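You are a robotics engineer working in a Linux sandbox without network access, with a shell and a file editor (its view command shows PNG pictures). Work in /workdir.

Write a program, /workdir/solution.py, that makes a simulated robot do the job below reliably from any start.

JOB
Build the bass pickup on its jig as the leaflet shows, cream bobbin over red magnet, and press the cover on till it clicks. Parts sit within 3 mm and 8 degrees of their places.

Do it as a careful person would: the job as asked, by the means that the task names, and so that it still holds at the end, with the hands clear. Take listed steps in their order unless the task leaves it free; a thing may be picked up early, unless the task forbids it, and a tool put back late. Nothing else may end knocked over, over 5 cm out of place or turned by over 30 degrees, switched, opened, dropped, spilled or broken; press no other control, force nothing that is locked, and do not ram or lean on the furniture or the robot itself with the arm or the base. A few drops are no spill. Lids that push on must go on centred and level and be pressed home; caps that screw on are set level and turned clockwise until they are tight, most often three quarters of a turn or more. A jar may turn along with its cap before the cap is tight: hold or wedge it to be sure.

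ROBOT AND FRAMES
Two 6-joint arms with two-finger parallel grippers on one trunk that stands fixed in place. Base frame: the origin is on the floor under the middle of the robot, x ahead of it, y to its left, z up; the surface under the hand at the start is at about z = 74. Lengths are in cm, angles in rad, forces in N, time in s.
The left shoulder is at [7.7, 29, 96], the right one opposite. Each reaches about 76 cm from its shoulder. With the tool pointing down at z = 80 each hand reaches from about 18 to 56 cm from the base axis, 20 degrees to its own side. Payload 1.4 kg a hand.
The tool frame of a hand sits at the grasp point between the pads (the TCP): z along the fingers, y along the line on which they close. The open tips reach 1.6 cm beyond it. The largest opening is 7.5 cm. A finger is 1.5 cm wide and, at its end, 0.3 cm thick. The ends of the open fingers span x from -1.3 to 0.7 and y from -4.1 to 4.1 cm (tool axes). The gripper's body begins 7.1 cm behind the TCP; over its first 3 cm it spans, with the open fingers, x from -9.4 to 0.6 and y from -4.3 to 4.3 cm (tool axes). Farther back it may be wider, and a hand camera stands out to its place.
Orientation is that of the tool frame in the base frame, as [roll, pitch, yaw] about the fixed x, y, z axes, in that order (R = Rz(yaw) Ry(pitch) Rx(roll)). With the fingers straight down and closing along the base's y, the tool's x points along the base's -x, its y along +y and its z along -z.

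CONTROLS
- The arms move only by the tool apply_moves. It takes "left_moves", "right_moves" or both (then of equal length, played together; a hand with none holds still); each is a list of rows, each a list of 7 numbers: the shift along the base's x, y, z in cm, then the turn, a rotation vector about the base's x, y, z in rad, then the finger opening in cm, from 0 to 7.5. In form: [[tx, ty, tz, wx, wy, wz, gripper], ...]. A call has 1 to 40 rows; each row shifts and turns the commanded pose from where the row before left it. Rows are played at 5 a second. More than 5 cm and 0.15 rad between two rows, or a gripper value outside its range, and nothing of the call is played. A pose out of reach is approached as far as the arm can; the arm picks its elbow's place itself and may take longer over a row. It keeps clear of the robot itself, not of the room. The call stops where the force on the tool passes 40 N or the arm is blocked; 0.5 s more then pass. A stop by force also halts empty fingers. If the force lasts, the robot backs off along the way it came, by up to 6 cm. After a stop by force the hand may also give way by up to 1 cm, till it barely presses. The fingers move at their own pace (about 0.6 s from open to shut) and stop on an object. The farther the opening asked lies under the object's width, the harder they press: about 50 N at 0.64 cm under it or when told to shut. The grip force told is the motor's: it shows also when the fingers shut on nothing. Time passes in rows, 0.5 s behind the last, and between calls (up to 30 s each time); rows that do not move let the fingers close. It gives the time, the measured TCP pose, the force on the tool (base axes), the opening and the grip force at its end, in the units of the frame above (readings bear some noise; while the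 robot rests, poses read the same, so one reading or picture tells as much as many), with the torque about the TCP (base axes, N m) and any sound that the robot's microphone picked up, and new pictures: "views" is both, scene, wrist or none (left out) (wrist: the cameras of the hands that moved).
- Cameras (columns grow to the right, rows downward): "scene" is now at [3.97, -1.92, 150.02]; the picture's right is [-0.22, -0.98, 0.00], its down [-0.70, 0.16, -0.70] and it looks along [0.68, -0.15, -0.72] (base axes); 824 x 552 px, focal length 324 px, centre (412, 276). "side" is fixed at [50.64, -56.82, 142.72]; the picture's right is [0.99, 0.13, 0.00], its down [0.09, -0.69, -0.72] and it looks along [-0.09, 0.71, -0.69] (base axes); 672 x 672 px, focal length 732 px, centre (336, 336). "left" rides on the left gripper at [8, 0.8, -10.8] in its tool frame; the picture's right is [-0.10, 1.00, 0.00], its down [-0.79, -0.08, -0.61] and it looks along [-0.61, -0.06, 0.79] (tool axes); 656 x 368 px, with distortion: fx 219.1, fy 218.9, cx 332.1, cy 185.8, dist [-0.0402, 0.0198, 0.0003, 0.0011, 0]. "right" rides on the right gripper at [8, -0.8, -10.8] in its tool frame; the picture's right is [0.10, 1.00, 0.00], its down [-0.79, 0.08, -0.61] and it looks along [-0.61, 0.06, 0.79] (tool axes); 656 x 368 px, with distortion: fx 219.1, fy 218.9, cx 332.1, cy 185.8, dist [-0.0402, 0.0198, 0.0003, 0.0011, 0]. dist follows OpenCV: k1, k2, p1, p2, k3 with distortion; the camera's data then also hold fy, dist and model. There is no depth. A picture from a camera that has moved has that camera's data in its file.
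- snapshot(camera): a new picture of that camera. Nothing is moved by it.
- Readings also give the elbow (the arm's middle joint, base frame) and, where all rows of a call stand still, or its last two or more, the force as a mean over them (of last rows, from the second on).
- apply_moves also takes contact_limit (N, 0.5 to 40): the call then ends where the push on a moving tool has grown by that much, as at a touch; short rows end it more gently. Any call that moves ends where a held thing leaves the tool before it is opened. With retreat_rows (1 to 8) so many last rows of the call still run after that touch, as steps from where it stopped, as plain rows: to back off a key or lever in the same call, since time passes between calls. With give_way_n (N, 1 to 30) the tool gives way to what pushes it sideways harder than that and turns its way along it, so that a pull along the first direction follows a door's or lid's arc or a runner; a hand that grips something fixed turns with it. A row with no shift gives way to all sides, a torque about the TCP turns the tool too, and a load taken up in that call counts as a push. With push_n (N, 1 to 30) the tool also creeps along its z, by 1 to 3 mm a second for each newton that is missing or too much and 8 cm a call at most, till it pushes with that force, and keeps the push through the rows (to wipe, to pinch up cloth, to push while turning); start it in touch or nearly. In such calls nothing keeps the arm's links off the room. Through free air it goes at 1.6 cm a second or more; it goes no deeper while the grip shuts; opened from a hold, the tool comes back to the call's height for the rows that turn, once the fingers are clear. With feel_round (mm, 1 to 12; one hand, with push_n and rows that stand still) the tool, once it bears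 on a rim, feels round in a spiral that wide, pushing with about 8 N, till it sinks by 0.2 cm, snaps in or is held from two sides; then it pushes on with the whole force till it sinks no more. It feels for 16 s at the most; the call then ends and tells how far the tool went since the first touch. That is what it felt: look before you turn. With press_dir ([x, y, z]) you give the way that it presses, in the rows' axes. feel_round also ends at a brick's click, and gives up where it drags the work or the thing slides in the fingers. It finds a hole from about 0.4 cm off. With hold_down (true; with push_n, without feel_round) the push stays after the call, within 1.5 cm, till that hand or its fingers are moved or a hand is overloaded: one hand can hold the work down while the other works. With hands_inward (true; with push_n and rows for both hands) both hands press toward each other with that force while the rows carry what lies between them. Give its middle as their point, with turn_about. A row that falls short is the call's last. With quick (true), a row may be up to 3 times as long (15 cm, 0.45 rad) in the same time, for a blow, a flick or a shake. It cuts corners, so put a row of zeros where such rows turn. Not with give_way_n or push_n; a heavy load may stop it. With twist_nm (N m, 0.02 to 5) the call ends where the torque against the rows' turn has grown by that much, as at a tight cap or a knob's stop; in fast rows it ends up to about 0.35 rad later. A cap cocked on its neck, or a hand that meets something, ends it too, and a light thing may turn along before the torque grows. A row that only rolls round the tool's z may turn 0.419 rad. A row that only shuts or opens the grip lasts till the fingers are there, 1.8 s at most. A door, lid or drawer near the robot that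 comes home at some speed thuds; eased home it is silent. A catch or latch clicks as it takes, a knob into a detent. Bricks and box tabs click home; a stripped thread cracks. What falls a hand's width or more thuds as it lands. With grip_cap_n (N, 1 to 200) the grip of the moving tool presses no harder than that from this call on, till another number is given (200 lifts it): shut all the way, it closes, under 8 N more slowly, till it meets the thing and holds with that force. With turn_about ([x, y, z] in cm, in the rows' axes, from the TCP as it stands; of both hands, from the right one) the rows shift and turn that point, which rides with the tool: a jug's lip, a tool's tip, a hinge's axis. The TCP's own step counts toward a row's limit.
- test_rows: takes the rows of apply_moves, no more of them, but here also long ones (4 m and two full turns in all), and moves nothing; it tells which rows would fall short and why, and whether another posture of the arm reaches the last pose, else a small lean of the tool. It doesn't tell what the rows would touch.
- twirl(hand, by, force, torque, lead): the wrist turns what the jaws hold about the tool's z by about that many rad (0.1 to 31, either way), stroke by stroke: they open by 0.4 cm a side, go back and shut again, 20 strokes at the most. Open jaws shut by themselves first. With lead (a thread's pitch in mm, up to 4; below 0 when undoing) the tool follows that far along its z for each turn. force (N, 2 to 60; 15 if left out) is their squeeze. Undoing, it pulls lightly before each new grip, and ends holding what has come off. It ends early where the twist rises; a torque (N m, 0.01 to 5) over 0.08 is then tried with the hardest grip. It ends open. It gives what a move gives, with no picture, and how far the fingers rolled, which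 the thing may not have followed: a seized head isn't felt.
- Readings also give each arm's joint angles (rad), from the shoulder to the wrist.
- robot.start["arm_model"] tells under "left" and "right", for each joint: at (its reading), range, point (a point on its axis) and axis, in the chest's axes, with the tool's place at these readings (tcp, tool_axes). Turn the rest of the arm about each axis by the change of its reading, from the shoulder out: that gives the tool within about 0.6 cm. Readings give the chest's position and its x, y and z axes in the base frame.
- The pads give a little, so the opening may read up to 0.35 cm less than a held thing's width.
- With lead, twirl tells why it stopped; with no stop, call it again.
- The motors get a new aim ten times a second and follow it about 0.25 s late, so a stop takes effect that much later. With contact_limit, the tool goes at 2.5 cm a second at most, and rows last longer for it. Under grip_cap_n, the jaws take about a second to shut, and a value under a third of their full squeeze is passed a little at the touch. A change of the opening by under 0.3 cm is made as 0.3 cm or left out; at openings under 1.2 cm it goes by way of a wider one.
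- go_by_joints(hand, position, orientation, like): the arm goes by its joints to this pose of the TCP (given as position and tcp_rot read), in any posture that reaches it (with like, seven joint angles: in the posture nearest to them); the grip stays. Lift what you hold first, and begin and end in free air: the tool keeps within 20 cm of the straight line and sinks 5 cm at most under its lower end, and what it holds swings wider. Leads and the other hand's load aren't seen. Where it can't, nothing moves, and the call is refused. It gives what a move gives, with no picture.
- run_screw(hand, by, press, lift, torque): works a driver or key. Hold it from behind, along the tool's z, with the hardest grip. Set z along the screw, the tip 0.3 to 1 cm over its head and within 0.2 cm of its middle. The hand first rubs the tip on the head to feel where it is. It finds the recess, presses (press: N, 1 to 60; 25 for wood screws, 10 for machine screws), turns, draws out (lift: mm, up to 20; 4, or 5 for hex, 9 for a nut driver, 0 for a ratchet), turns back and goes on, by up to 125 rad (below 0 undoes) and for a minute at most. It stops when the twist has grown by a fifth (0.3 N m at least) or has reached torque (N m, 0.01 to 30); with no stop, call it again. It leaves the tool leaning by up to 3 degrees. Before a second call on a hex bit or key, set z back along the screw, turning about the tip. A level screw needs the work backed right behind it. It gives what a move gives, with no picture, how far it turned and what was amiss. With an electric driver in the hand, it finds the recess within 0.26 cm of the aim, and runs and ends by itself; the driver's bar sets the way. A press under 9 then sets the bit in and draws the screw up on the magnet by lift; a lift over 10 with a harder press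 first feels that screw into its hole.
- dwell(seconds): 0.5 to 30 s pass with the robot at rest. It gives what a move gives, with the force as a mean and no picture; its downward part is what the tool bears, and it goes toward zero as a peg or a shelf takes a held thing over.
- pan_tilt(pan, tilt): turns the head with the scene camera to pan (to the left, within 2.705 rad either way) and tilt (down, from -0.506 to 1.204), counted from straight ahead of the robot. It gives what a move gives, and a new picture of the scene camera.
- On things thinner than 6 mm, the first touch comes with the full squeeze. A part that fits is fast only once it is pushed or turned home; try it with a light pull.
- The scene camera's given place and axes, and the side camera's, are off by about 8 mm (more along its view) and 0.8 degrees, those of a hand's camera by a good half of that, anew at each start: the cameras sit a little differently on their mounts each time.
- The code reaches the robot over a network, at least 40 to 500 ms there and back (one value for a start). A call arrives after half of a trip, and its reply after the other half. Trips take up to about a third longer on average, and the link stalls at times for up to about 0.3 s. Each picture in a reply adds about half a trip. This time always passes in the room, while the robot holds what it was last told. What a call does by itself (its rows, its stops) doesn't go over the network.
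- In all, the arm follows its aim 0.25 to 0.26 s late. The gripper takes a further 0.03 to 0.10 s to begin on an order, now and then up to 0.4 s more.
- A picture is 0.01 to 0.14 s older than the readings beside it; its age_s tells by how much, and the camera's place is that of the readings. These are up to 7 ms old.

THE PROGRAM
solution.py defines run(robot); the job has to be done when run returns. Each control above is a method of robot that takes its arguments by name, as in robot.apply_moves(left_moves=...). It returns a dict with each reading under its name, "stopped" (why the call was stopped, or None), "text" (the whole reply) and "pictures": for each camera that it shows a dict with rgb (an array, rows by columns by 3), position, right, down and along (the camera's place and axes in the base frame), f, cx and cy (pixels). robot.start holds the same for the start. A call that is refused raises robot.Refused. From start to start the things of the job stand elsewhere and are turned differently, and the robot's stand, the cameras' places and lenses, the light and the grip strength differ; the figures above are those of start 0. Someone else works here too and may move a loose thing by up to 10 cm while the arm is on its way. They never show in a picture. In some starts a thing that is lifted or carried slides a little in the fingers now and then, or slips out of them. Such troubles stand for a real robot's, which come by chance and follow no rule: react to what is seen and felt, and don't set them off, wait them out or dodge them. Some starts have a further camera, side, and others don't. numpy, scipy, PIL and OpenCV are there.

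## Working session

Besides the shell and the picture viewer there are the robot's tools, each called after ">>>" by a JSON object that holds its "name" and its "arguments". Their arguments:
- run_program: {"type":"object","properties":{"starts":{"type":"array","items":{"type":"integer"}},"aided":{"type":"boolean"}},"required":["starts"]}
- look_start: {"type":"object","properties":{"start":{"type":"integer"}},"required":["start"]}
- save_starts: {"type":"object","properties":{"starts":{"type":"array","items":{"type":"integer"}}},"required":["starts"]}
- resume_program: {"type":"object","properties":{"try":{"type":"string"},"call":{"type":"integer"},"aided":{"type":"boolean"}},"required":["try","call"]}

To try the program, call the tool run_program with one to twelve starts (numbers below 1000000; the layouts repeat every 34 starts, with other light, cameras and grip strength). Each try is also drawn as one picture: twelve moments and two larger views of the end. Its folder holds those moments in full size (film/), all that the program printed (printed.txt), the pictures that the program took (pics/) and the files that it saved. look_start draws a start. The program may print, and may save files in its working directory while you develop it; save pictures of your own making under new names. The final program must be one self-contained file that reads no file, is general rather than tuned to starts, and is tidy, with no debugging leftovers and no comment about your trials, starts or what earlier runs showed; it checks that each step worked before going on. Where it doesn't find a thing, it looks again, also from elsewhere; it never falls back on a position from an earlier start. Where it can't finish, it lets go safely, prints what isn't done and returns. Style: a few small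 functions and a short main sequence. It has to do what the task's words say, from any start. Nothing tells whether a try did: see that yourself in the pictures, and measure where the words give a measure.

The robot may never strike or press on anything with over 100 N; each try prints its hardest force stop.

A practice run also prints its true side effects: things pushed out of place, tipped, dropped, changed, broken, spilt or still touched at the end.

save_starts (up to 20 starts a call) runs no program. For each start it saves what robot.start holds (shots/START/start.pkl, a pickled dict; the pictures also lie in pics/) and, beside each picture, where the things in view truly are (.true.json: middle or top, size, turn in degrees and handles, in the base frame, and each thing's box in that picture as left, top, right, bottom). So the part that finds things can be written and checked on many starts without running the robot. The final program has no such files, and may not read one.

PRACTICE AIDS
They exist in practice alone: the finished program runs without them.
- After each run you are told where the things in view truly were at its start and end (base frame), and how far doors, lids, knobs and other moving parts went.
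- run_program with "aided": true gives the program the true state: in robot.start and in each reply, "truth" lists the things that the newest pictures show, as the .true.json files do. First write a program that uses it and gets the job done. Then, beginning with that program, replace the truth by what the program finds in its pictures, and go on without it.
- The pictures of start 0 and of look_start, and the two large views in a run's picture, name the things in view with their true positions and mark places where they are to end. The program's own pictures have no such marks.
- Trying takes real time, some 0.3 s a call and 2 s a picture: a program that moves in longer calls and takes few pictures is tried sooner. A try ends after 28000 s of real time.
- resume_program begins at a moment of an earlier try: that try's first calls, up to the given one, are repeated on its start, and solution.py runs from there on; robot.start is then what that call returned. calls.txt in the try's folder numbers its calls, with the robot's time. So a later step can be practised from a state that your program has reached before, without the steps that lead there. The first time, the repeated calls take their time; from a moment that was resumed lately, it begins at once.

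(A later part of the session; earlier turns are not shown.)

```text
truly, at the start (base frame, cm): brass base plate middle [44.0, 14.2, 76.0], turned -90.0 degrees; red bar magnet middle [44.3, 3.4, 74.3], turned -82.0 degrees; cream bobbin middle [38.0, 0.7, 74.6], turned -81.0 degrees; blue bar magnet middle [49.0, 18.6, 74.3], turned -91.0 degrees; black bobbin middle [37.5, -9.7, 74.6], turned -53.0 degrees; pole piece middle [48.6, -14.1, 75.5], turned -86.0 degrees; pole piece middle [48.6, -17.9, 75.5], turned -90.0 degrees; pole piece middle [52.2, -14.1, 75.5], turned -90.0 degrees; pole piece middle [52.2, -17.9, 75.5], turned -90.0 degrees; pole piece middle [55.8, -14.1, 75.5], turned -90.0 degrees; pole piece middle [55.8, -17.9, 75.5], turned -90.0 degrees; pole piece middle [59.4, -14.1, 75.5], turned -90.0 degrees; pole piece middle [59.4, -17.9, 75.5], turned -90.0 degrees; bass pickup cover middle [66.9, 15.9, 75.0], turned -59.0 degrees; thumb nut middle [42.1, 27.9, 89.7], turned -90.0 degrees; flannel middle [35.5, -53.4, 76.0], its own corners [[31.9, -41.4, 74.2], [35.3, -52.5, 74.1], [46.6, -61.9, 75.8], [30.9, -51.9, 74.2]], 24% lying open
truly, at the end (base frame, cm): brass base plate middle [44.0, 14.2, 76.0], turned -90.0 degrees; red bar magnet middle [44.3, 3.4, 74.3], turned -82.0 degrees; cream bobbin middle [38.0, 0.7, 74.6], turned -81.0 degrees; blue bar magnet middle [49.0, 18.6, 74.3], turned -91.0 degrees; black bobbin middle [37.5, -9.7, 74.6], turned -53.0 degrees; pole piece middle [48.6, -14.1, 75.5], turned -86.0 degrees; pole piece middle [48.6, -17.9, 75.5], turned -90.0 degrees; pole piece middle [52.2, -14.1, 75.5], turned -90.0 degrees; pole piece middle [52.2, -17.9, 75.5], turned -90.0 degrees; pole piece middle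 [55.8, -14.1, 75.5], turned -90.0 degrees; pole piece middle [55.8, -17.9, 75.5], turned -90.0 degrees; pole piece middle [59.4, -14.1, 75.5], turned -90.0 degrees; pole piece middle [59.4, -17.9, 75.5], turned -90.0 degrees; bass pickup cover middle [66.9, 15.9, 75.0], turned -59.0 degrees; thumb nut middle [42.1, 27.9, 89.7], turned -90.0 degrees; valve cage middle [42.1, 38.0, 86.0], turned -90.0 degrees
left t 6.5 to [ 36.  12. 100.] err [-0.13  0.06  0.24] [-0.722 -0.284 -0.322] F [-3.5, 2.2, -1.6] open 7.51 0.0 None
left t 7.9 to [50.  8. 92.] err [-3.98  0.69  2.28] [-1.12   0.472  0.113] F [-5.9, 3.2, -2.2] open 7.51 0.0 None
left t 11.6 to [53.5 -1.  82. ] err [-3.88  1.77  1.03] [0.032 0.668 0.025] F [2.3, -0.3, -0.9] open 7.51 0.0 None
left t 15.3 to [52. 13. 82.] err [-4.22  0.93  1.39] [-0.593  2.279  0.06 ] F [2.2, -0.8, 0.1] open 7.51 0.1 None
left t 17.8 to [50.  2. 90.] err [-3.91  1.69  0.97] [1.738 1.407 0.769] F [2.8, -0.9, -0.2] open 7.51 0.0 None
left t 19.7 to [53.5 -1.  81. ] err [-3.91  1.13  2.73] [ 1.023 -0.548  0.273] F [-3.0, 1.0, -0.4] open 7.51 0.1 None
left t 22.4 to [ 44.   6. 100.] err [-3.69  1.07  2.  ] [-1.256  0.052 -1.976] F [-1.1, 1.4, -0.9] open 7.51 0.1 None
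left t 24.8 to [ 24.  36. 102.] err [-0.82 -2.84  1.1 ] [-0.393 -1.589 -5.195] F [0.7, -0.2, 0.2] open 7.51 0.1 None
right t 27.8 to [ 46. -10.  88.] err [ 0.38 -0.04  0.44] [ 0.832 -0.501 -0.015] F [1.3, -0.1, 0.5] open 7.51 0.0 None
right t 29.5 to [ 54. -16.  80.] err [-0.28  0.36 -0.33] [-0.286  0.551 -0.312] F [3.3, 0.9, 0.2] open 7.51 0.0 None
right t 32.8 to [53.5 -1.  81. ] err [ 0.56 -0.37  0.55] [ 0.12  -0.919 -0.886] F [-4.1, -2.4, 0.7] open 7.51 0.1 None
right t 34.7 to [44. 13. 81.] err [-0.34 -0.28 -0.51] [-0.218  0.922  0.229] F [0.8, 0.7, -0.9] open 7.51 0.1 None
right t 38.5 to [46. -4. 90.] err [-0.01  0.37  0.3 ] [ 0.721 -0.726  0.56 ] F [-3.1, -1.4, -0.6] open 7.51 0.0 None
right t 39.8 to [53.5 -1.  82. ] err [-5.5  -2.15  6.78] [-17.677 -20.673  70.16 ] F [1.1, 1.9, -0.5] open 7.51 0.0 None

start 31: the program ran to its end; ended at 38 s after 17 calls; force stops 0; side effects: none; picture: runs/008_start31/film.png
truly, at the start (base frame, cm): brass base plate middle [44.0, 14.2, 76.0], turned -90.0 degrees; red bar magnet middle [49.3, 16.3, 74.3], turned -98.0 degrees; cream bobbin middle [42.1, -0.8, 74.6], turned -122.0 degrees; blue bar magnet middle [56.8, 16.3, 74.3], turned -93.0 degrees; black bobbin middle [43.1, -16.7, 74.6], turned -95.0 degrees; pole piece middle [48.6, -14.1, 75.5], turned -90.0 degrees; pole piece middle [48.6, -17.9, 75.5], turned -90.0 degrees; pole piece middle [52.2, -14.1, 75.5], turned -90.0 degrees; pole piece middle [52.2, -17.9, 75.5], turned -90.0 degrees; pole piece middle [55.8, -14.1, 75.5], turned -90.0 degrees; pole piece middle [55.8, -17.9, 75.5], turned -90.0 degrees; pole piece middle [59.4, -14.1, 75.5], turned -90.0 degrees; pole piece middle [59.4, -17.9, 75.5], turned -90.0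 degrees; bass pickup cover middle [67.5, 14.1, 75.0], turned -101.0 degrees; thumb nut middle [42.1, 27.9, 89.7], turned -90.0 degrees; flannel middle [35.5, -53.4, 76.0], its own corners [[31.9, -41.4, 74.2], [35.3, -52.5, 74.1], [46.6, -61.9, 75.8], [30.9, -51.9, 74.2]], 24% lying open
truly, at the end (base frame, cm): brass base plate middle [44.0, 14.2, 76.0], turned -90.0 degrees; red bar magnet middle [49.3, 16.3, 74.3], turned -98.0 degrees; cream bobbin middle [42.1, -0.8, 74.6], turned -122.0 degrees; blue bar magnet middle [56.8, 16.3, 74.3], turned -93.0 degrees; black bobbin middle [43.1, -16.7, 74.6], turned -95.0 degrees; pole piece middle [48.6, -14.1, 75.5], turned -90.0 degrees; pole piece middle [48.6, -17.9, 75.5], turned -90.0 degrees; pole piece middle [52.2, -14.1, 75.5], turned -90.0 degrees; pole piece middle [52.2, -17.9, 75.5], turned -90.0 degrees; pole piece middle [55.8, -14.1, 75.5], turned -90.0 degrees; pole piece middle [55.8, -17.9, 75.5], turned -90.0 degrees; pole piece middle [59.4, -14.1, 75.5], turned -90.0 degrees; pole piece middle [59.4, -17.9, 75.5], turned -90.0 degrees; bass pickup cover middle [67.5, 14.1, 75.0], turned -101.0 degrees; thumb nut middle [42.1, 27.9, 89.7], turned -90.0 degrees; valve cage middle [42.1, 38.0, 86.0], turned -90.0 degrees
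left t 6.2 to [ 36.  12. 100.] err [-0.09  0.01  0.08] [-0.779 -0.572 -0.095] F [-3.8, 1.8, -2.0] open 7.51 0.1 None
left t 7.5 to [50.  8. 92.] err [-3.9   0.71  2.48] [-1.005  0.357  0.121] F [-4.8, 2.6, -1.1] open 7.51 0.0 None
left t 11.1 to [53.5 -1.  82. ] err [-3.92  1.59  1.13] [0.048 1.04  0.161] F [1.5, 0.0, -1.2] open 7.51 0.1 None
left t 14.7 to [52. 13. 82.] err [-4.36  0.81  1.48] [-0.309  2.395 -0.168] F [4.0, -1.7, -0.5] open 7.51 0.1 None
left t 17.1 to [50.  2. 90.] err [-3.9  1.5  1.4] [1.639 1.349 0.826] F [-1.3, 1.2, 0.1] open 7.51 0.2 None
left t 18.9 to [53.5 -1.  81. ] err [-3.79  0.95  2.71] [ 0.963 -0.834  0.182] F [-3.4, 1.4, 0.2] open 7.51 0.0 None
left t 21.6 to [ 44.   6. 100.] err [-3.35  0.86  1.86] [-1.256  0.055 -2.206] F [-4.6, 3.0, -2.2] open 7.51 0.1 None
left t 24.0 to [ 24.  36. 102.] err [-0.81 -2.94  1.08] [-0.809 -1.68  -5.888] F [0.8, 0.5, -0.1] open 7.51 0.1 None
right t 26.8 to [ 46. -10.  88.] err [0.21 0.14 0.63] [ 0.719 -0.499  0.272] F [-2.6, -2.2, -0.3] open 7.51 0.0 None
right t 28.3 to [ 54. -16.  80.] err [-0.03  0.07 -0.01] [ 0.098 -0.08  -0.13 ] F [1.2, 0.2, -0.1] open 7.51 0.1 None
right t 31.5 to [53.5 -1.  81. ] err [ 0.17 -0.45  0.56] [-0.223 -0.732 -0.809] F [-4.1, -0.9, -0.4] open 7.51 0.0 None
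right t 33.3 to [44. 13. 81.] err [-0.4  -0.33 -0.23] [-0.392  0.922  0.457] F [-3.6, -3.6, 0.1] open 7.51 0.2 None
right t 36.9 to [46. -4. 90.] err [-0.26  0.46  0.4 ] [ 0.72  -0.266  0.843] F [-3.4, -2.1, -0.6] open 7.51 0.1 None
right t 38.2 to [53.5 -1.  82. ] err [-6.27 -2.33  6.49] [-17.252 -18.513  70.503] F [2.0, 1.4, -0.4] open 7.51 0.1 None

start 32: the program ran to its end; ended at 38 s after 17 calls; force stops 0; side effects: none; picture: runs/008_start32/film.png
truly, at the start (base frame, cm): brass base plate middle [44.0, 14.2, 76.0], turned -90.0 degrees; red bar magnet middle [50.0, 14.9, 75.0], turned -103.0 degrees; cream bobbin middle [37.9, -1.2, 74.6], turned -74.0 degrees; blue bar magnet middle [55.1, 14.2, 75.2], turned -90.0 degrees; black bobbin middle [45.0, -10.1, 74.6], turned -94.0 degrees; pole piece middle [48.6, -14.1, 75.5], turned -90.0 degrees; pole piece middle [48.6, -17.9, 75.5], turned -90.0 degrees; pole piece middle [52.2, -14.1, 75.5], turned -90.0 degrees; pole piece middle [52.2, -17.9, 75.5], turned -90.0 degrees; pole piece middle [55.8, -14.1, 75.5], turned -90.0 degrees; pole piece middle [55.8, -17.9, 75.5], turned -90.0 degrees; pole piece middle [59.4, -14.1, 75.5], turned -90.0 degrees; pole piece middle [59.4, -17.9, 75.5], turned -90.0 degrees; bass pickup cover middle [62.2, 18.1, 75.0], turned -102.0 degrees; thumb nut middle [42.1, 48.1, 89.7], turned -90.0 degrees; valve cage middle [42.1, 38.0, 86.0], turned -90.0 degrees
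truly, at the end (base frame, cm): brass base plate middle [44.0, 14.2, 76.0], turned -90.0 degrees; red bar magnet middle [50.0, 14.9, 75.0], turned -103.0 degrees; cream bobbin middle [37.9, -1.2, 74.6], turned -74.0 degrees; blue bar magnet middle [55.1, 14.2, 75.2], turned -90.0 degrees; black bobbin middle [45.0, -10.1, 74.6], turned -94.0 degrees; pole piece middle [48.6, -14.1, 75.5], turned -90.0 degrees; pole piece middle [48.6, -17.9, 75.5], turned -90.0 degrees; pole piece middle [52.2, -14.1, 75.5], turned -90.0 degrees; pole piece middle [52.2, -17.9, 75.5], turned -90.0 degrees; pole piece middle [55.8, -14.1, 75.5], turned -90.0 degrees; pole piece middle [55.8, -17.9, 75.5], turned -90.0 degrees; pole piece middle [59.4, -14.1, 75.5], turned -90.0 degrees; pole piece middle [59.4, -17.9, 75.5], turned -90.0 degrees; bass pickup cover middle [62.2, 18.1, 75.0], turned -102.0 degrees; thumb nut middle [42.1, 27.9, 89.7], turned -90.0 degrees; valve cage middle [42.1, 38.0, 86.0], turned -90.0 degrees
left t 5.4 to [ 36.  12. 100.] err [0.05 0.32 0.04] [-0.093 -0.515 -0.435] F [-3.5, 2.8, -2.5] open 7.5 0.0 None
left t 6.8 to [50.  8. 92.] err [-4.03  0.87  2.45] [-0.892  0.873  0.135] F [-4.4, 2.1, -1.0] open 7.5 0.1 None
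left t 10.4 to [53.5 -1.  82. ] err [-3.9   1.63  1.12] [0.25  0.445 0.112] F [3.2, -1.8, -0.5] open 7.5 0.2 None
left t 14.0 to [52. 13. 82.] err [-4.22  0.87  1.45] [-0.595  2.107  0.174] F [1.1, -0.5, -0.1] open 7.5 0.1 None
left t 16.4 to [50.  2. 90.] err [-4.    1.56  0.99] [1.735 1.41  0.998] F [-1.0, -0.2, -1.2] open 7.5 0.0 None
left t 18.2 to [53.5 -1.  81. ] err [-4.11  1.12  2.5 ] [ 1.081 -0.31   0.34 ] F [-1.1, -0.7, 0.3] open 7.5 0.0 None
left t 20.9 to [ 44.   6. 100.] err [-3.83  1.23  1.57] [-0.306  0.881 -1.21 ] F [-5.1, 3.2, -2.9] open 7.5 0.1 None
left t 23.2 to [ 24.  36. 102.] err [-0.32 -3.41  1.19] [-0.273 -1.479 -5.193] F [2.5, -0.5, 2.0] open 7.5 0.0 None
right t 26.0 to [ 46. -10.  88.] err [0.09 0.03 0.45] [ 0.891 -0.671  0.289] F [-3.1, -2.0, -0.5] open 7.5 0.0 None
right t 27.6 to [ 54. -16.  80.] err [-0.21 -0.02 -0.51] [-0.53   1.032 -0.267] F [0.1, 0.3, 0.0] open 7.5 0.1 None
right t 30.9 to [53.5 -1.  81. ] err [ 0.39 -0.25  0.55] [ 0.006 -0.966 -0.86 ] F [-3.7, -0.9, 0.2] open 7.5 0.1 None
right t 32.7 to [44. 13. 81.] err [-0.39 -0.3  -0.41] [-0.508  0.875  0.595] F [-0.4, -0.8, 0.1] open 7.5 0.0 None
right t 36.4 to [46. -4. 90.] err [-0.03  0.42  0.31] [ 0.892 -0.784  0.462] F [-3.0, -1.7, -1.3] open 7.5 0.1 None
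right t 37.8 to [53.5 -1.  82. ] err [-3.96 -1.23  6.19] [-16.332 -22.45   63.427] F [-2.9, -0.8, -0.3] open 7.5 0.1 None
```

```bash
cd /workdir; ls runs
```

```text
003_start3
004_start1
005_start1
006_start1
007_start1
007_start2
008_start0
008_start15
008_start16
008_start22
008_start26
008_start28
008_start29
008_start3
008_start30
008_start31
008_start32
008_start6
```

```bash
cd /workdir && ls && ls dev runs && cat kin.py && cat dev/lib0.py && cat dev/e5.py
```

```text
ba.pkl
ba.py
cams.pkl
dev
fing.py
fing2.py
fv.pkl
geo.py
kin.py
m0.png
m1.png
mont.py
pics
runs
shots
solution.py
start0
t1.py
t2.py
t3.py
t4.py
tl.py
dev:
e1.py
e2.py
e3.py
e4.py
e5.py
kin0.py
lib0.py
vis0.py

runs:
003_start3
004_start1
005_start1
006_start1
007_start1
007_start2
008_start0
008_start15
008_start16
008_start22
008_start26
008_start28
008_start29
008_start3
008_start30
008_start31
008_start32
008_start6
import numpy as np, pickle
from scipy.spatial.transform import Rotation as Rot
from scipy.optimize import least_squares
def rv(v): return Rot.from_rotvec(v).as_matrix()
class Kin:
    def __init__(s,start,hand):
        m=start['arm_model'][hand]; idx=[0,1,3,4,5,6]
        s.at=np.array(m['at'])[idx]; s.rng=np.array(m['range'])[idx]
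        s.pt=np.array(m['point'])[idx]+start['chest position']; s.ax=np.array(m['axis'])[idx]
        s.ax/=np.linalg.norm(s.ax,axis=1)[:,None]
        s.tcp=np.array(m['tcp'])+start['chest position']; s.R=Rot.from_matrix(np.array(m['tool_axes']).T).as_matrix()
    def fk(s,q,allp=False):
        R=np.eye(3);t=np.zeros(3);P=[]
        for i in range(6):
            P.append(R@s.pt[i]+t)
            Ri=rv(s.ax[i]*(q[i]-s.at[i])); t=t+R@(s.pt[i]-Ri@s.pt[i]); R=R@Ri
        if allp: return np.array(P+[R@s.tcp+t])
        return R@s.tcp+t,R@s.R
    def ik(s,p,R,q0=None):
        def f(q):
            a,b=s.fk(q); return np.r_[a-p,20*Rot.from_matrix(b@R.T).as_rotvec()]
        q0=s.at if q0 is None else q0
        r=least_squares(f,np.clip(q0,s.rng[:,0]+1e-3,s.rng[:,1]-1e-3),bounds=(s.rng[:,0],s.rng[:,1]))
        return r.x,np.linalg.norm(r.fun)
R0=np.diag([-1.,1,-1])
def att(yaw,lean,roll=0):
    # yaw 0: camera toward -x. lean>0: tips pushed away from the camera side
    return rv([0,0,np.radians(yaw)])@rv([0,-np.radians(lean),0])@rv([np.radians(roll),0,0])@R0
import numpy as np, pickle, time
from scipy.spatial.transform import Rotation as Rot
np.set_printoptions(precision=3,suppress=True,linewidth=160)
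def rv(v): return Rot.from_rotvec(v).as_matrix()
def lg(R): return Rot.from_matrix(R).as_rotvec()
R0=np.diag([-1.,1,-1])
def att(yaw,lean,roll=0):
    return rv([0,0,np.radians(yaw)])@rv([0,-np.radians(lean),0])@rv([np.radians(roll),0,0])@R0
LOG=[]
class Arm:
    def __init__(s,robot,hand):
        s.r=robot;s.h=hand;s.read(robot.start);s.cp,s.cR=s.p.copy(),s.R.copy();s.g=7.5
    def read(s,o):
        s.o=o;s.p=np.array(o[s.h+'_position']);s.R=Rot.from_euler('xyz',o[s.h+'_tcp_rot']).as_matrix()
    def go(s,p,R=None,g=None,step=2.5,hold=0,**kw):
        R=s.cR if R is None else R; p=np.array(p,float)
        if g is not None:s.g=g
        d=p-s.cp;w=lg(R@s.cR.T);n=int(max(1,np.ceil(np.linalg.norm(d)/step),np.ceil(np.linalg.norm(w)/.12)))
        rows=[[*map(float,d/n),*map(float,w/n),s.g]]*n+[[0]*6+[s.g]]*hold
        for i in range(0,len(rows),40):
            o=s.r.apply_moves(**{s.h+'_moves':rows[i:i+40]},**kw)
        s.read(o);s.cp,s.cR=p,R
        print(s.h,'t',o['time'],'to',p,'err',s.p-p,np.degrees(lg(s.R@R.T)),'F',o[s.h+'_wrist_force'],'open',o[s.h+'_opening'],o[s.h+'_grasp_force'],o['stopped'])
        LOG.append(('move',s.h,p,R,{k:v for k,v in o.items() if k!='pictures'}))
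        return o
def snap(robot,cam,tag=''):
    o=robot.snapshot(camera=cam)
    LOG.append(('snap',cam,tag,o))
    return o
def dump():
    pickle.dump(LOG,open('log.pkl','wb'))
def run(robot):
    L,R=Arm(robot,'left'),Arm(robot,'right')
    def both(pl,al,pr,ar):
        d=[np.array(pl)-L.cp,np.array(pr)-R.cp];w=[lg(al@L.cR.T),lg(ar@R.cR.T)]
        n=int(np.ceil(max(max(map(np.linalg.norm,d))/4.5,max(map(np.linalg.norm,w))/.14,1)))
        o=robot.apply_moves(left_moves=[[*map(float,d[0]/n),*map(float,w[0]/n),7.5]]*n,right_moves=[[*map(float,d[1]/n),*map(float,w[1]/n),7.5]]*n)
        L.cp,L.cR,R.cp,R.cR=np.array(pl,float),al,np.array(pr,float),ar
    def v(A,p,a):
        o=A.go(p,a,step=4,hold=1,views='wrist');LOG.append(('pic',A.h,o))
    both([*L.p[:2],102],L.cR,[*R.p[:2],102],R.cR)
    both([24,36,102],att(0,0),[24,-36,102],att(0,0))
    LOG.append(('pic','scene',robot.pan_tilt(pan=0,tilt=1.0)))
    L.go([36,12,100],att(0,0),step=4)
    v(L,[50,8,92],att(0,5))
    v(L,[53.5,-1,82],att(87,-22))
    v(L,[52,13,82],att(0,15))
    L.go([50,2,90],att(-60,30),step=4)
    v(L,[53.5,-1,81],att(-90,35))
    L.go([44,6,100],att(-30,10),step=4)
    L.go([24,36,102],att(0,0),step=4)
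    v(R,[46,-10,88],att(0,5))
    v(R,[54,-16,80],att(10,25))
    v(R,[53.5,-1,81],att(90,35))
    v(R,[44,13,81],att(90,35))
    v(R,[46,-4,90],att(0,5))
    v(R,[53.5,-1,82],att(-87,-22))
    dump()
```

```bash
cd /workdir && cat dev/vis0.py && cat geo.py && cat fing2.py && cat mont.py && ls runs/008_start0 runs/008_start0/pics
```

```text
import numpy as np, cv2, pickle
from scipy.spatial.transform import Rotation as Rot
from scipy.spatial import ConvexHull
from scipy.ndimage import map_coordinates
np.set_printoptions(precision=3,suppress=True,linewidth=160)
def rv(v): return cv2.Rodrigues(np.array(v,float))[0]
def lg(R): return Rot.from_matrix(R).as_rotvec()
def pose(p=(0,0,0),R=np.eye(3)):
    T=np.eye(4);T[:3,:3]=R;T[:3,3]=p;return T
def flat(x,y,z,yaw): return pose((x,y,z),rv([0,0,np.radians(yaw)]))
def tw(x): return pose(x[:3],rv(x[3:]))
inv=np.linalg.inv
def ap(T,P): return P@T[:3,:3].T+T[:3,3]
def unit(v): return v/np.linalg.norm(v,axis=-1,keepdims=True)
class Pic:
    def __init__(s,c):
        s.rgb=c['rgb'];s.f=np.array([c['f'],c.get('fy',c['f'])]);s.c=np.array([c['cx'],c['cy']]);s.d=np.array(c.get('dist',[0]*5),float)
        s.T=pose(c['position'],Rot.from_matrix(np.array([c['right'],c['down'],c['along']]).T).as_matrix())
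        s.im=cv2.GaussianBlur(s.rgb.astype(np.float32),(0,0),.6)
    def proj(s,X):
        z=np.maximum(X[:,2],.5);x,y=X[:,0]/z,X[:,1]/z;r=np.minimum(x*x+y*y,5);k1,k2,p1,p2,_=s.d;k=1+k1*r+k2*r*r
        return np.c_[x*k+2*p1*x*y+p2*(r+2*x*x),y*k+2*p2*x*y+p1*(r+2*y*y)]*s.f+s.c
    def samp(s,uv):
        return cv2.remap(s.im,uv[...,0].astype(np.float32),uv[...,1].astype(np.float32),cv2.INTER_CUBIC,borderMode=cv2.BORDER_REPLICATE)
# rows: P(3) T(3) N(3) r
def seg(a,b,N,n,r=0,m=.5):
    a,b=np.array(a,float),np.array(b,float);t=(np.arange(n)+m)/(n-1+2*m)
    return np.c_[a+np.outer(t,b-a),np.tile(np.r_[unit(b-a),N,r],(n,1))]
UP=(0,0,1)
def ring(x,y,z,r,n=12):
    a=np.arange(n)*2*np.pi/n+.1;c,s=np.cos(a),np.sin(a)
    return np.c_[x+r*c,y+r*s,z+0*a,-s,c,0*a,np.tile([0,0,1,0],(n,1))]
def rrect(L,W,z,r,nl,nw,nc=0,x=0,y=0,side=False):
    o=[]
    for k,(u,v) in enumerate([(1,0),(0,1),(-1,0),(0,-1)]):
        h,e,n=(L/2,W/2-r,nw) if u else (W/2,L/2-r,nl)
        if n:o.append(seg((x+u*h+v*e,y+v*h-u*e,z),(x+u*h-v*e,y+v*h+u*e,z),(u,v,0) if side else UP,n,m=1))
        for a in (np.arange(nc)+.5)/max(nc,1)*np.pi/2+k*np.pi/2:
            c,s=np.cos(a),np.sin(a)
            o.append([[x+np.sign(c)*(L/2-r)+r*c,y+np.sign(s)*(W/2-r)+r*s,z,-s,c,0,*((c,s,0) if side else UP),0]])
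    return np.vstack(o)
def rod(x,y,z0,z1,r,n): return np.vstack([seg((x,y,z0),(x,y,z1),(0,0,0),n,s*r) for s in (1,-1)])
def place(E,T,pic):
    "E in part frame, T part->camera: pixel points, normals, camera points, facing"
    X=ap(T,E[:,:3]);D=E[:,3:6]@T[:3,:3].T
    X=X+E[:,9:10]*unit(np.cross(D,X))
    uv=pic.proj(X);d=pic.proj(X+.01*D)-uv;n=unit(np.c_[d[:,1],-d[:,0]]+1e-9)
    N=E[:,6:9]@T[:3,:3].T
    face=np.where(E[:,9]!=0,np.linalg.norm(np.cross(D,unit(X)),axis=1)>.45,(N*unit(X)).sum(1)<-.2)
    h,w=pic.rgb.shape[:2]
    return uv,n,X,face&(X[:,2]>2)&(uv>4).all(1)&(uv<[w-5,h-5]).all(1)
def hidden(X,V):
    H=ConvexHull(V).equations;den=X@H[:,:3].T;t=-H[:,3]/np.where(abs(den)<1e-9,1e-9,den)
    a=np.where(den<0,t,-9).max(1);b=np.where(den>=0,t,9).min(1)
    return (a<b)&(a<.995)&(b>0)
def box(L,W,z0,z1,x=0,y=0): return np.array([[x+a*L/2,y+b*W/2,z] for a in(1,-1) for b in(1,-1) for z in(z0,z1)])
def edges(pic,uv,n,r):
    s=np.arange(-r-1,r+1.01,.5);pr=pic.samp(uv[:,None]+s[None,:,None]*n[:,None])
    g=np.linalg.norm(pr[:,2:]-pr[:,:-2],axis=2);s=s[1:-1]
    pk=(g[:,1:-1]>=g[:,2:])&(g[:,1:-1]>g[:,:-2]);sc=pk*np.sqrt(g[:,1:-1])*np.exp(-(s[1:-1]/r)**2)
    k=sc.argmax(1)+1;i=np.arange(len(k));a,b,c=g[i,k-1],g[i,k],g[i,k+1]
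    return s[k]+.25*(a-c)/np.minimum(a-2*b+c,-1e-6),b*(sc.max(1)>0)
def omaps(pic):
    if not hasattr(pic,'om'):
        im=cv2.GaussianBlur(pic.im,(0,0),.8);gx,gy=cv2.Sobel(im,-1,1,0)/8,cv2.Sobel(im,-1,0,1)/8;pic.om=[]
        G=[np.linalg.norm(gx*np.cos(a)+gy*np.sin(a),axis=2) for a in np.arange(8)*np.pi/8]
        for k in range(8):
            g=np.maximum(G[k]-.7*G[(k+4)%8],0);pic.om.append(np.pad(cv2.GaussianBlur(g/(g+6),(0,0),1),80))
    return pic.om
def search(pic,E,T,vis,R=40,angs=(-6,-3,0,3,6),scs=(.9,.95,1,1.05,1.1,1.15)):
    om=omaps(pic);best=(-1,T);E=E[vis];c=ap(T,E[:,:3]).mean(0)
    for a in angs:
        for sc in scs:
            T2=pose(c/sc)@pose(R=rv(unit(c)*np.radians(a)))@pose(-c)@T
            uv,n,X,ok=place(E,T2,pic);b=np.round(np.arctan2(n[:,1],n[:,0])*8/np.pi).astype(int)%8;S=0
            for (u,v),k in zip(np.round(uv[ok]).astype(int)+80,b[ok]): S=S+om[k][v-R:v+R+1,u-R:u+R+1]
            if not ok.any():continue
            v,u=np.unravel_index(S.argmax(),S.shape)
            if S[v,u]/len(E)>best[0]:
                uvc=pic.proj(c[None])[0];r0,r1=unit(np.r_[(uvc-pic.c)/pic.f,1]),unit(np.r_[(uvc+[u-R,v-R]-pic.c)/pic.f,1])
                best=(S[v,u]/len(E),pose(R=rv(np.cross(r0,r1)))@T2)
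    return best
import sys;sys.path.insert(0,'dev')
from vis0 import *
from scipy.optimize import least_squares
G0=dict(jL=15,jW=9.6,jr=.5,jH=1.8,lL=3.4,lW=1.4,ly=3.7,sx=6.6,sy=3.6,sr=.4,jp=5.2,jpr=.17,jpy=0,
 pL=9.5,pW=5,pz=1.4,ph=5.2,phr=.22,px=3.9,py=1.12,ppr=.13,t0=.75,t1=.4,
 bL=8.6,bW=2.1,br=.8,bp=1.95,bhr=.55,bs=3.9,bsr=.19,bH=1.2,
 cL=9.1,cW=4.8,cr=.6,cp=1.95,cy=1.12,chr=.55,cH=2.1,tL=14,tW=7,tH=1.2,por=.48,pot=.4,mL=7.2,mW=1.2)
def shapes(g):
    class o:pass
    o.__dict__;G=type('G',(),g);S={}
    S['jig']=(np.vstack([rrect(G.jL,G.jW,G.jH,G.jr,30,20,2)]+[rrect(G.lL,G.lW,G.jH,0,7,3,y=s*G.ly) for s in(1,-1)]+[ring(-s*G.sx,s*G.sy,G.jH,G.sr,8) for s in(1,-1)]+[rod(s*G.jp,G.jpy,G.jH+.15,G.jH+.7,G.jpr,3) for s in(1,-1)]),box(15.2,9.8,0,G.jH))
    e=[seg((-G.pL/2,s*G.pW/2,G.pz),(G.pL/2,s*G.pW/2,G.pz),UP,20,m=1) for s in(1,-1)]
    for a in(1,-1):
        e.append(ring(a*G.ph,0,G.pz,G.phr,8))
        for s in(1,-1):
            e+=[seg((a*G.pL/2,s*.8,G.pz),(a*G.pL/2,s*G.pW/2,G.pz),UP,5,m=1),seg((a*G.pL/2,s*G.t0,G.pz),(a*5.5,s*G.t1,G.pz),UP,2,m=1),rod(a*G.px,s*G.py,G.pz+.15,G.pz+1.1,G.ppr,3)]
    S['plate']=(np.vstack(e),box(11.4,5.2,1.2,1.4))
    S['cream']=S['black']=(np.vstack([rrect(G.bL,G.bW,G.bH,G.br,16,1,4)]+[ring(k*G.bp,0,G.bH,G.bhr) for k in(-1.5,-.5,.5,1.5)]+[ring(s*G.bs,0,G.bH,G.bsr,6) for s in(1,-1)]),box(8.8,2.3,0,1.2))
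    S['cover']=(np.vstack([rrect(G.cL,G.cW,G.cH,G.cr,16,8,3),rrect(G.cL,G.cW,0,G.cr,16,8,3,side=True)]+[ring(k*G.cp,s*G.cy,G.cH,G.chr,10) for k in(-1.5,-.5,.5,1.5) for s in(1,-1)]),box(9.3,5,0,2.1))
    S['tray']=(np.vstack([rrect(G.tL,G.tW,G.tH,.4,24,12)]+[f for k in(-1.5,-.5,.5,1.5) for s in(1,-1) for f in(rod(k*3.6,s*1.9,1.3,2.2,G.por,2),ring(k*3.6,s*1.9,2.4,G.pot,8))]),box(14,7,0,1.2))
    S['red']=S['blue']=(rrect(G.mL,G.mW,.6,0,14,3),box(7.4,1.4,0,.6))
    return S
W0=dict(jig=(53.5,-.8,74,90),plate=(44,14.2,74,90),cream=(40.3,-1.1,74,-67),black=(34.2,-2.1,74,-94),cover=(60.4,12.7,74,-88),tray=(54,-16,74,0),red=(48.9,18,74,-83),blue=(55,13.8,74.9,-92))
def load():
    V=[]
    for r in('004','005'):
        last={}
        for e in pickle.load(open(f'runs/{r}_start1/log.pkl','rb')):
            if e[0]=='move':last=e[4]
            elif e[1] in('left','right'):
                p=Pic(e[3]['pictures'][e[1]]);p.hand=e[1];p.o=last;p.name=f'{r}/{len(V)}';p.moved=r=='005' and last['time']>27
                im=cv2.GaussianBlur(p.rgb,(0,0),1).astype(int);d=(im.max(2)<95)&(im.max(2)-im.min(2)<28)
                n,l=cv2.connectedComponents(d.astype(np.uint8));p.mask=cv2.dilate((l==l[360,330]).astype(np.uint8),np.ones((7,7)))>0
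                V.append(p)
    return V
def visible(p,C,S,W,k):
    uv,n,X,ok=place(S[k][0],inv(C)@W[k],p)
    for j in W:
        if j!=k: ok&=~hidden(X,ap(inv(C)@W[j],S[j][1]))
    u=np.clip(uv.round().astype(int),0,[655,367]);ok&=~p.mask[u[:,1],u[:,0]]
    if p.moved and k in('cover','blue'):ok[:]=False
    return uv,n,ok
def match(p,C,S,W,r):
    M={}
    for k in W:
        uv,n,ok=visible(p,C,S,W,k)
        if ok.sum()<5:continue
        d,g=edges(p,uv[ok],n[ok],r);i=np.nonzero(ok)[0][g>5]
        if len(i):M[k]=(i,uv[i]+d[g>5,None]*n[i],n[i],np.minimum(g[g>5]/25,1)**.5)
    return M
def resid(p,C,S,W,M):
    return np.concatenate([((place(S[k][0][i],inv(C)@W[k],p)[0]-q)*n).sum(1)*w for k,(i,q,n,w) in M.items()])
def draw(p,C,S,W,z=1):
    im=cv2.resize(p.rgb[...,::-1],None,fx=z,fy=z,interpolation=cv2.INTER_CUBIC)
    for k in W:
        uv,n,ok=visible(p,C,S,W,k)
        for u in uv[ok]: cv2.circle(im,tuple(np.round(((u+.5)*z-.5)*16).astype(int)),10,(0,255,0),-1,cv2.LINE_AA,4)
    cv2.putText(im,p.name,(3,14),0,.5,(0,255,0),1);return im
if __name__=='__main__':
    V=load();S=shapes(G0);W={k:flat(*v) for k,v in W0.items()};out=[]
    for p in V:
        best=None
        for k in('jig','cream','plate','tray','cover'):
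            uv,n,ok=visible(p,p.T,S,W,k)
            if ok.sum()<40:continue
            sc,T=search(p,S[k][0],inv(p.T)@W[k],ok);C=W[k]@inv(T)
            for r in(10,8,6,4,3,2,2):
                M=match(p,C,S,W,r);x=least_squares(lambda x:np.r_[resid(p,C@tw(x),S,W,M),x[:3]*.5,x[3:]*10],np.zeros(6),loss='cauchy',f_scale=r/4,max_nfev=8).x;C=C@tw(x)
            e=resid(p,C,S,W,M);q=(abs(e)<.6).sum()
            if best is None or q>best[0]:best=(q,len(e),C)
        if best is None:continue
        p.C=best[2];D=p.C@inv(p.T);tcp=np.array(p.o[p.hand+'_position'])
        print(p.name,p.hand,best[:2],tcp,ap(D,tcp)-tcp,np.degrees(lg(D[:3,:3])));out.append(p);p.q=best[0]/best[1]
        del p.om
    pickle.dump([(p.name,p.C,p.q) for p in out],open('cams.pkl','wb'))
import sys;sys.path.insert(0,'dev')
from vis0 import *
from scipy.optimize import least_squares
V=pickle.load(open('fv.pkl','rb'))
MN={}
for h in('left','right'):
    Ms=[p.M for p in V if p.key[1]==h];MN[h]=pose(np.mean([m[:3,3] for m in Ms],0),Rot.from_matrix([m[:3,:3] for m in Ms]).mean().as_matrix());print(MN[h],np.std([m[:3,3] for m in Ms],0),lg(MN[h][:3,:3]))
F0=dict(x0=.7,zt=.6,yt=.2,xt=-.3,y1=.55,z1=-1.8,y2=2.,z2=-5.,xs=-3.,zs=-2.5,y3=2.7,z3=-6.8,x3=.7,zs0=.2)
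def model(g,op):
    G=type('G',(),g);E=[]
    for s in(1,-1):
        q=lambda x,y,z:(x,s*(op/2+y),z);N=(1,0,0)
        E+=[seg(q(G.x0,G.yt,G.zt),q(G.x0,G.y1,G.z1),N,8,m=1.5),seg(q(G.x0,G.y1,G.z1),q(G.x0,G.y2,G.z2),N,14,m=2),seg(q(G.x0,0,G.zt),q(G.x0,G.yt,G.zt),N,1),
            seg(q(G.xt,0,G.zt),q(G.xs,0,G.zs),N,14,m=1.5)]
    return np.vstack(E)
keys=sorted({p.key for p in V});X={k:np.zeros(6) for k in keys};gk=list(F0);g0=np.array(list(F0.values()));g=g0.copy()
sg=np.array([.001 if k in('zs',) else 1 for k in gk])
cam=lambda p,x:inv(MN[p.key[1]]@tw(x))
def res(p,g,x,M):
    i,q,n,w=M;return ((place(model(dict(zip(gk,g)),p.op)[i],cam(p,x),p)[0]-q)*n).sum(1)*w
def match(p,r):
    uv,n,_,ok=place(model(dict(zip(gk,g)),p.op),cam(p,X[p.key]),p)
    # dark-side mask edge
    d,s=edges(p,uv,n,r);i=np.nonzero(s>12)[0];return i,uv[i]+d[i,None]*n[i],n[i],np.ones(len(i))
for p in V:
    im=p.rgb.astype(np.float32);p.im=cv2.GaussianBlur(np.minimum(im,130),(0,0),.6)
for p in V[:80]:
    E=model(F0,p.op);sc,T=search(p,E,cam(p,np.zeros(6)),np.ones(len(E),bool),R=20,angs=(0,),scs=(.92,.96,1,1.04,1.08));del p.om
    c=E[:,:3].mean(0);X[p.key][:3]=ap(cam(p,np.zeros(6)),c)-ap(T,c)
for r in(8,8,6,6,5,4,3,3,2,2,2):
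    Ms=[match(p,r) for p in V];E=[res(p,g,X[p.key],M) for p,M in zip(V,Ms)];e=np.concatenate(E);o=np.r_[0,np.cumsum([len(x) for x in E])]
    J=np.zeros((len(e),len(g)+6*len(keys)))
    for j,(p,M) in enumerate(zip(V,Ms)):
        for i in range(len(g)):J[o[j]:o[j+1],i]=(res(p,g+np.eye(len(g))[i]*1e-4,X[p.key],M)-E[j])/1e-4
        for i in range(6):J[o[j]:o[j+1],len(g)+6*keys.index(p.key)+i]=(res(p,g,X[p.key]+np.eye(6)[i]*1e-4,M)-E[j])/1e-4
    sx=np.tile([.3,.3,.45,.006,.006,.006],len(keys));P=1/np.r_[sg,sx]**2;b=np.r_[g0-g,-np.concatenate([X[k] for k in keys])]*P;dx=np.zeros(len(P))
    for it in range(5):
        w=4/(1+((e+J@dx)/(r/5))**2);dx=np.linalg.solve(J.T@(J*w[:,None])+np.diag(P),b-J.T@(w*e))
    g+=dx[:len(g)]
    for j,k in enumerate(keys):X[k]=X[k]+dx[len(g)+6*j:][:6]
    print(r,np.median(abs(e)),g)
print({k:round(float(v),3) for k,v in zip(gk,g)})
for h in('left','right'):
    A=np.array([X[k] for k in keys if k[1]==h]);print(h,A.mean(0),A.std(0),abs(A).max(0),X[(1,h)])
ims=[]
for p in [V[2],V[3],V[10],V[21]]+V[80:]:
    z=2;im=cv2.resize(p.rgb[...,::-1],None,fx=z,fy=z,interpolation=cv2.INTER_CUBIC)
    for u in place(model(dict(zip(gk,g)),p.op),cam(p,X[p.key]),p)[0]:cv2.circle(im,tuple(np.round(((u+.5)*z-.5)*16).astype(int)),14,(0,255,0),-1,cv2.LINE_AA,4)
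    ims.append(im[270:600,280:1060])
cv2.imwrite('m0.png',np.vstack([np.hstack(ims[i:i+2]) for i in(0,2,4,6)]))
import cv2,sys,glob,numpy as np,os
# mont.py out cols scale [x0,y0,x1,y1|-] files...
out,cols,sc,crop=sys.argv[1],int(sys.argv[2]),float(sys.argv[3]),sys.argv[4]
ims=[]
for f in sys.argv[5:]:
    im=cv2.imread(f)
    if crop!='-':
        x0,y0,x1,y1=map(int,crop.split(','));im=im[y0:y1,x0:x1]
    im=cv2.resize(im,None,fx=sc,fy=sc,interpolation=cv2.INTER_CUBIC if sc>1 else cv2.INTER_AREA)
    cv2.putText(im,os.path.basename(f)[:-4],(3,14),0,.5,(0,255,0),1)
    ims.append(im)
h=max(i.shape[0] for i in ims);w=max(i.shape[1] for i in ims)
ims=[cv2.copyMakeBorder(i,0,h-i.shape[0],0,w-i.shape[1],0) for i in ims]
while len(ims)%cols: ims.append(np.zeros_like(ims[0]))
cv2.imwrite(out,np.vstack([np.hstack(ims[i:i+cols]) for i in range(0,len(ims),cols)]))
runs/008_start0:
calls.txt
film
film.png
log.pkl
pics
printed.txt
solution.py

runs/008_start0/pics:
000_left.json
000_left.png
000_right.json
000_right.png
000_scene.json
000_scene.png
000_side.json
000_side.png
003_scene.json
003_scene.png
005_left.json
005_left.png
006_left.json
006_left.png
008_left.json
008_left.png
011_left.json
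011_left.png
015_right.json
015_right.png
016_right.json
016_right.png
017_right.json
017_right.png
019_right.json
019_right.png
020_right.json
020_right.png
022_right.json
022_right.png
```

```bash
cd /workdir && python3 mont.py m0.png 3 1 - runs/008_start0/pics/0{05,06,08,11}_left.png runs/008_start0/pics/0{15,16,17,19,20,22}_right.png && python3 mont.py m1.png 3 2 230,130,560,340 runs/008_start{0,3,6,15,16,22,26,28,29,30,31,32}/pics/003_scene.png
```

```text
(no output)
```

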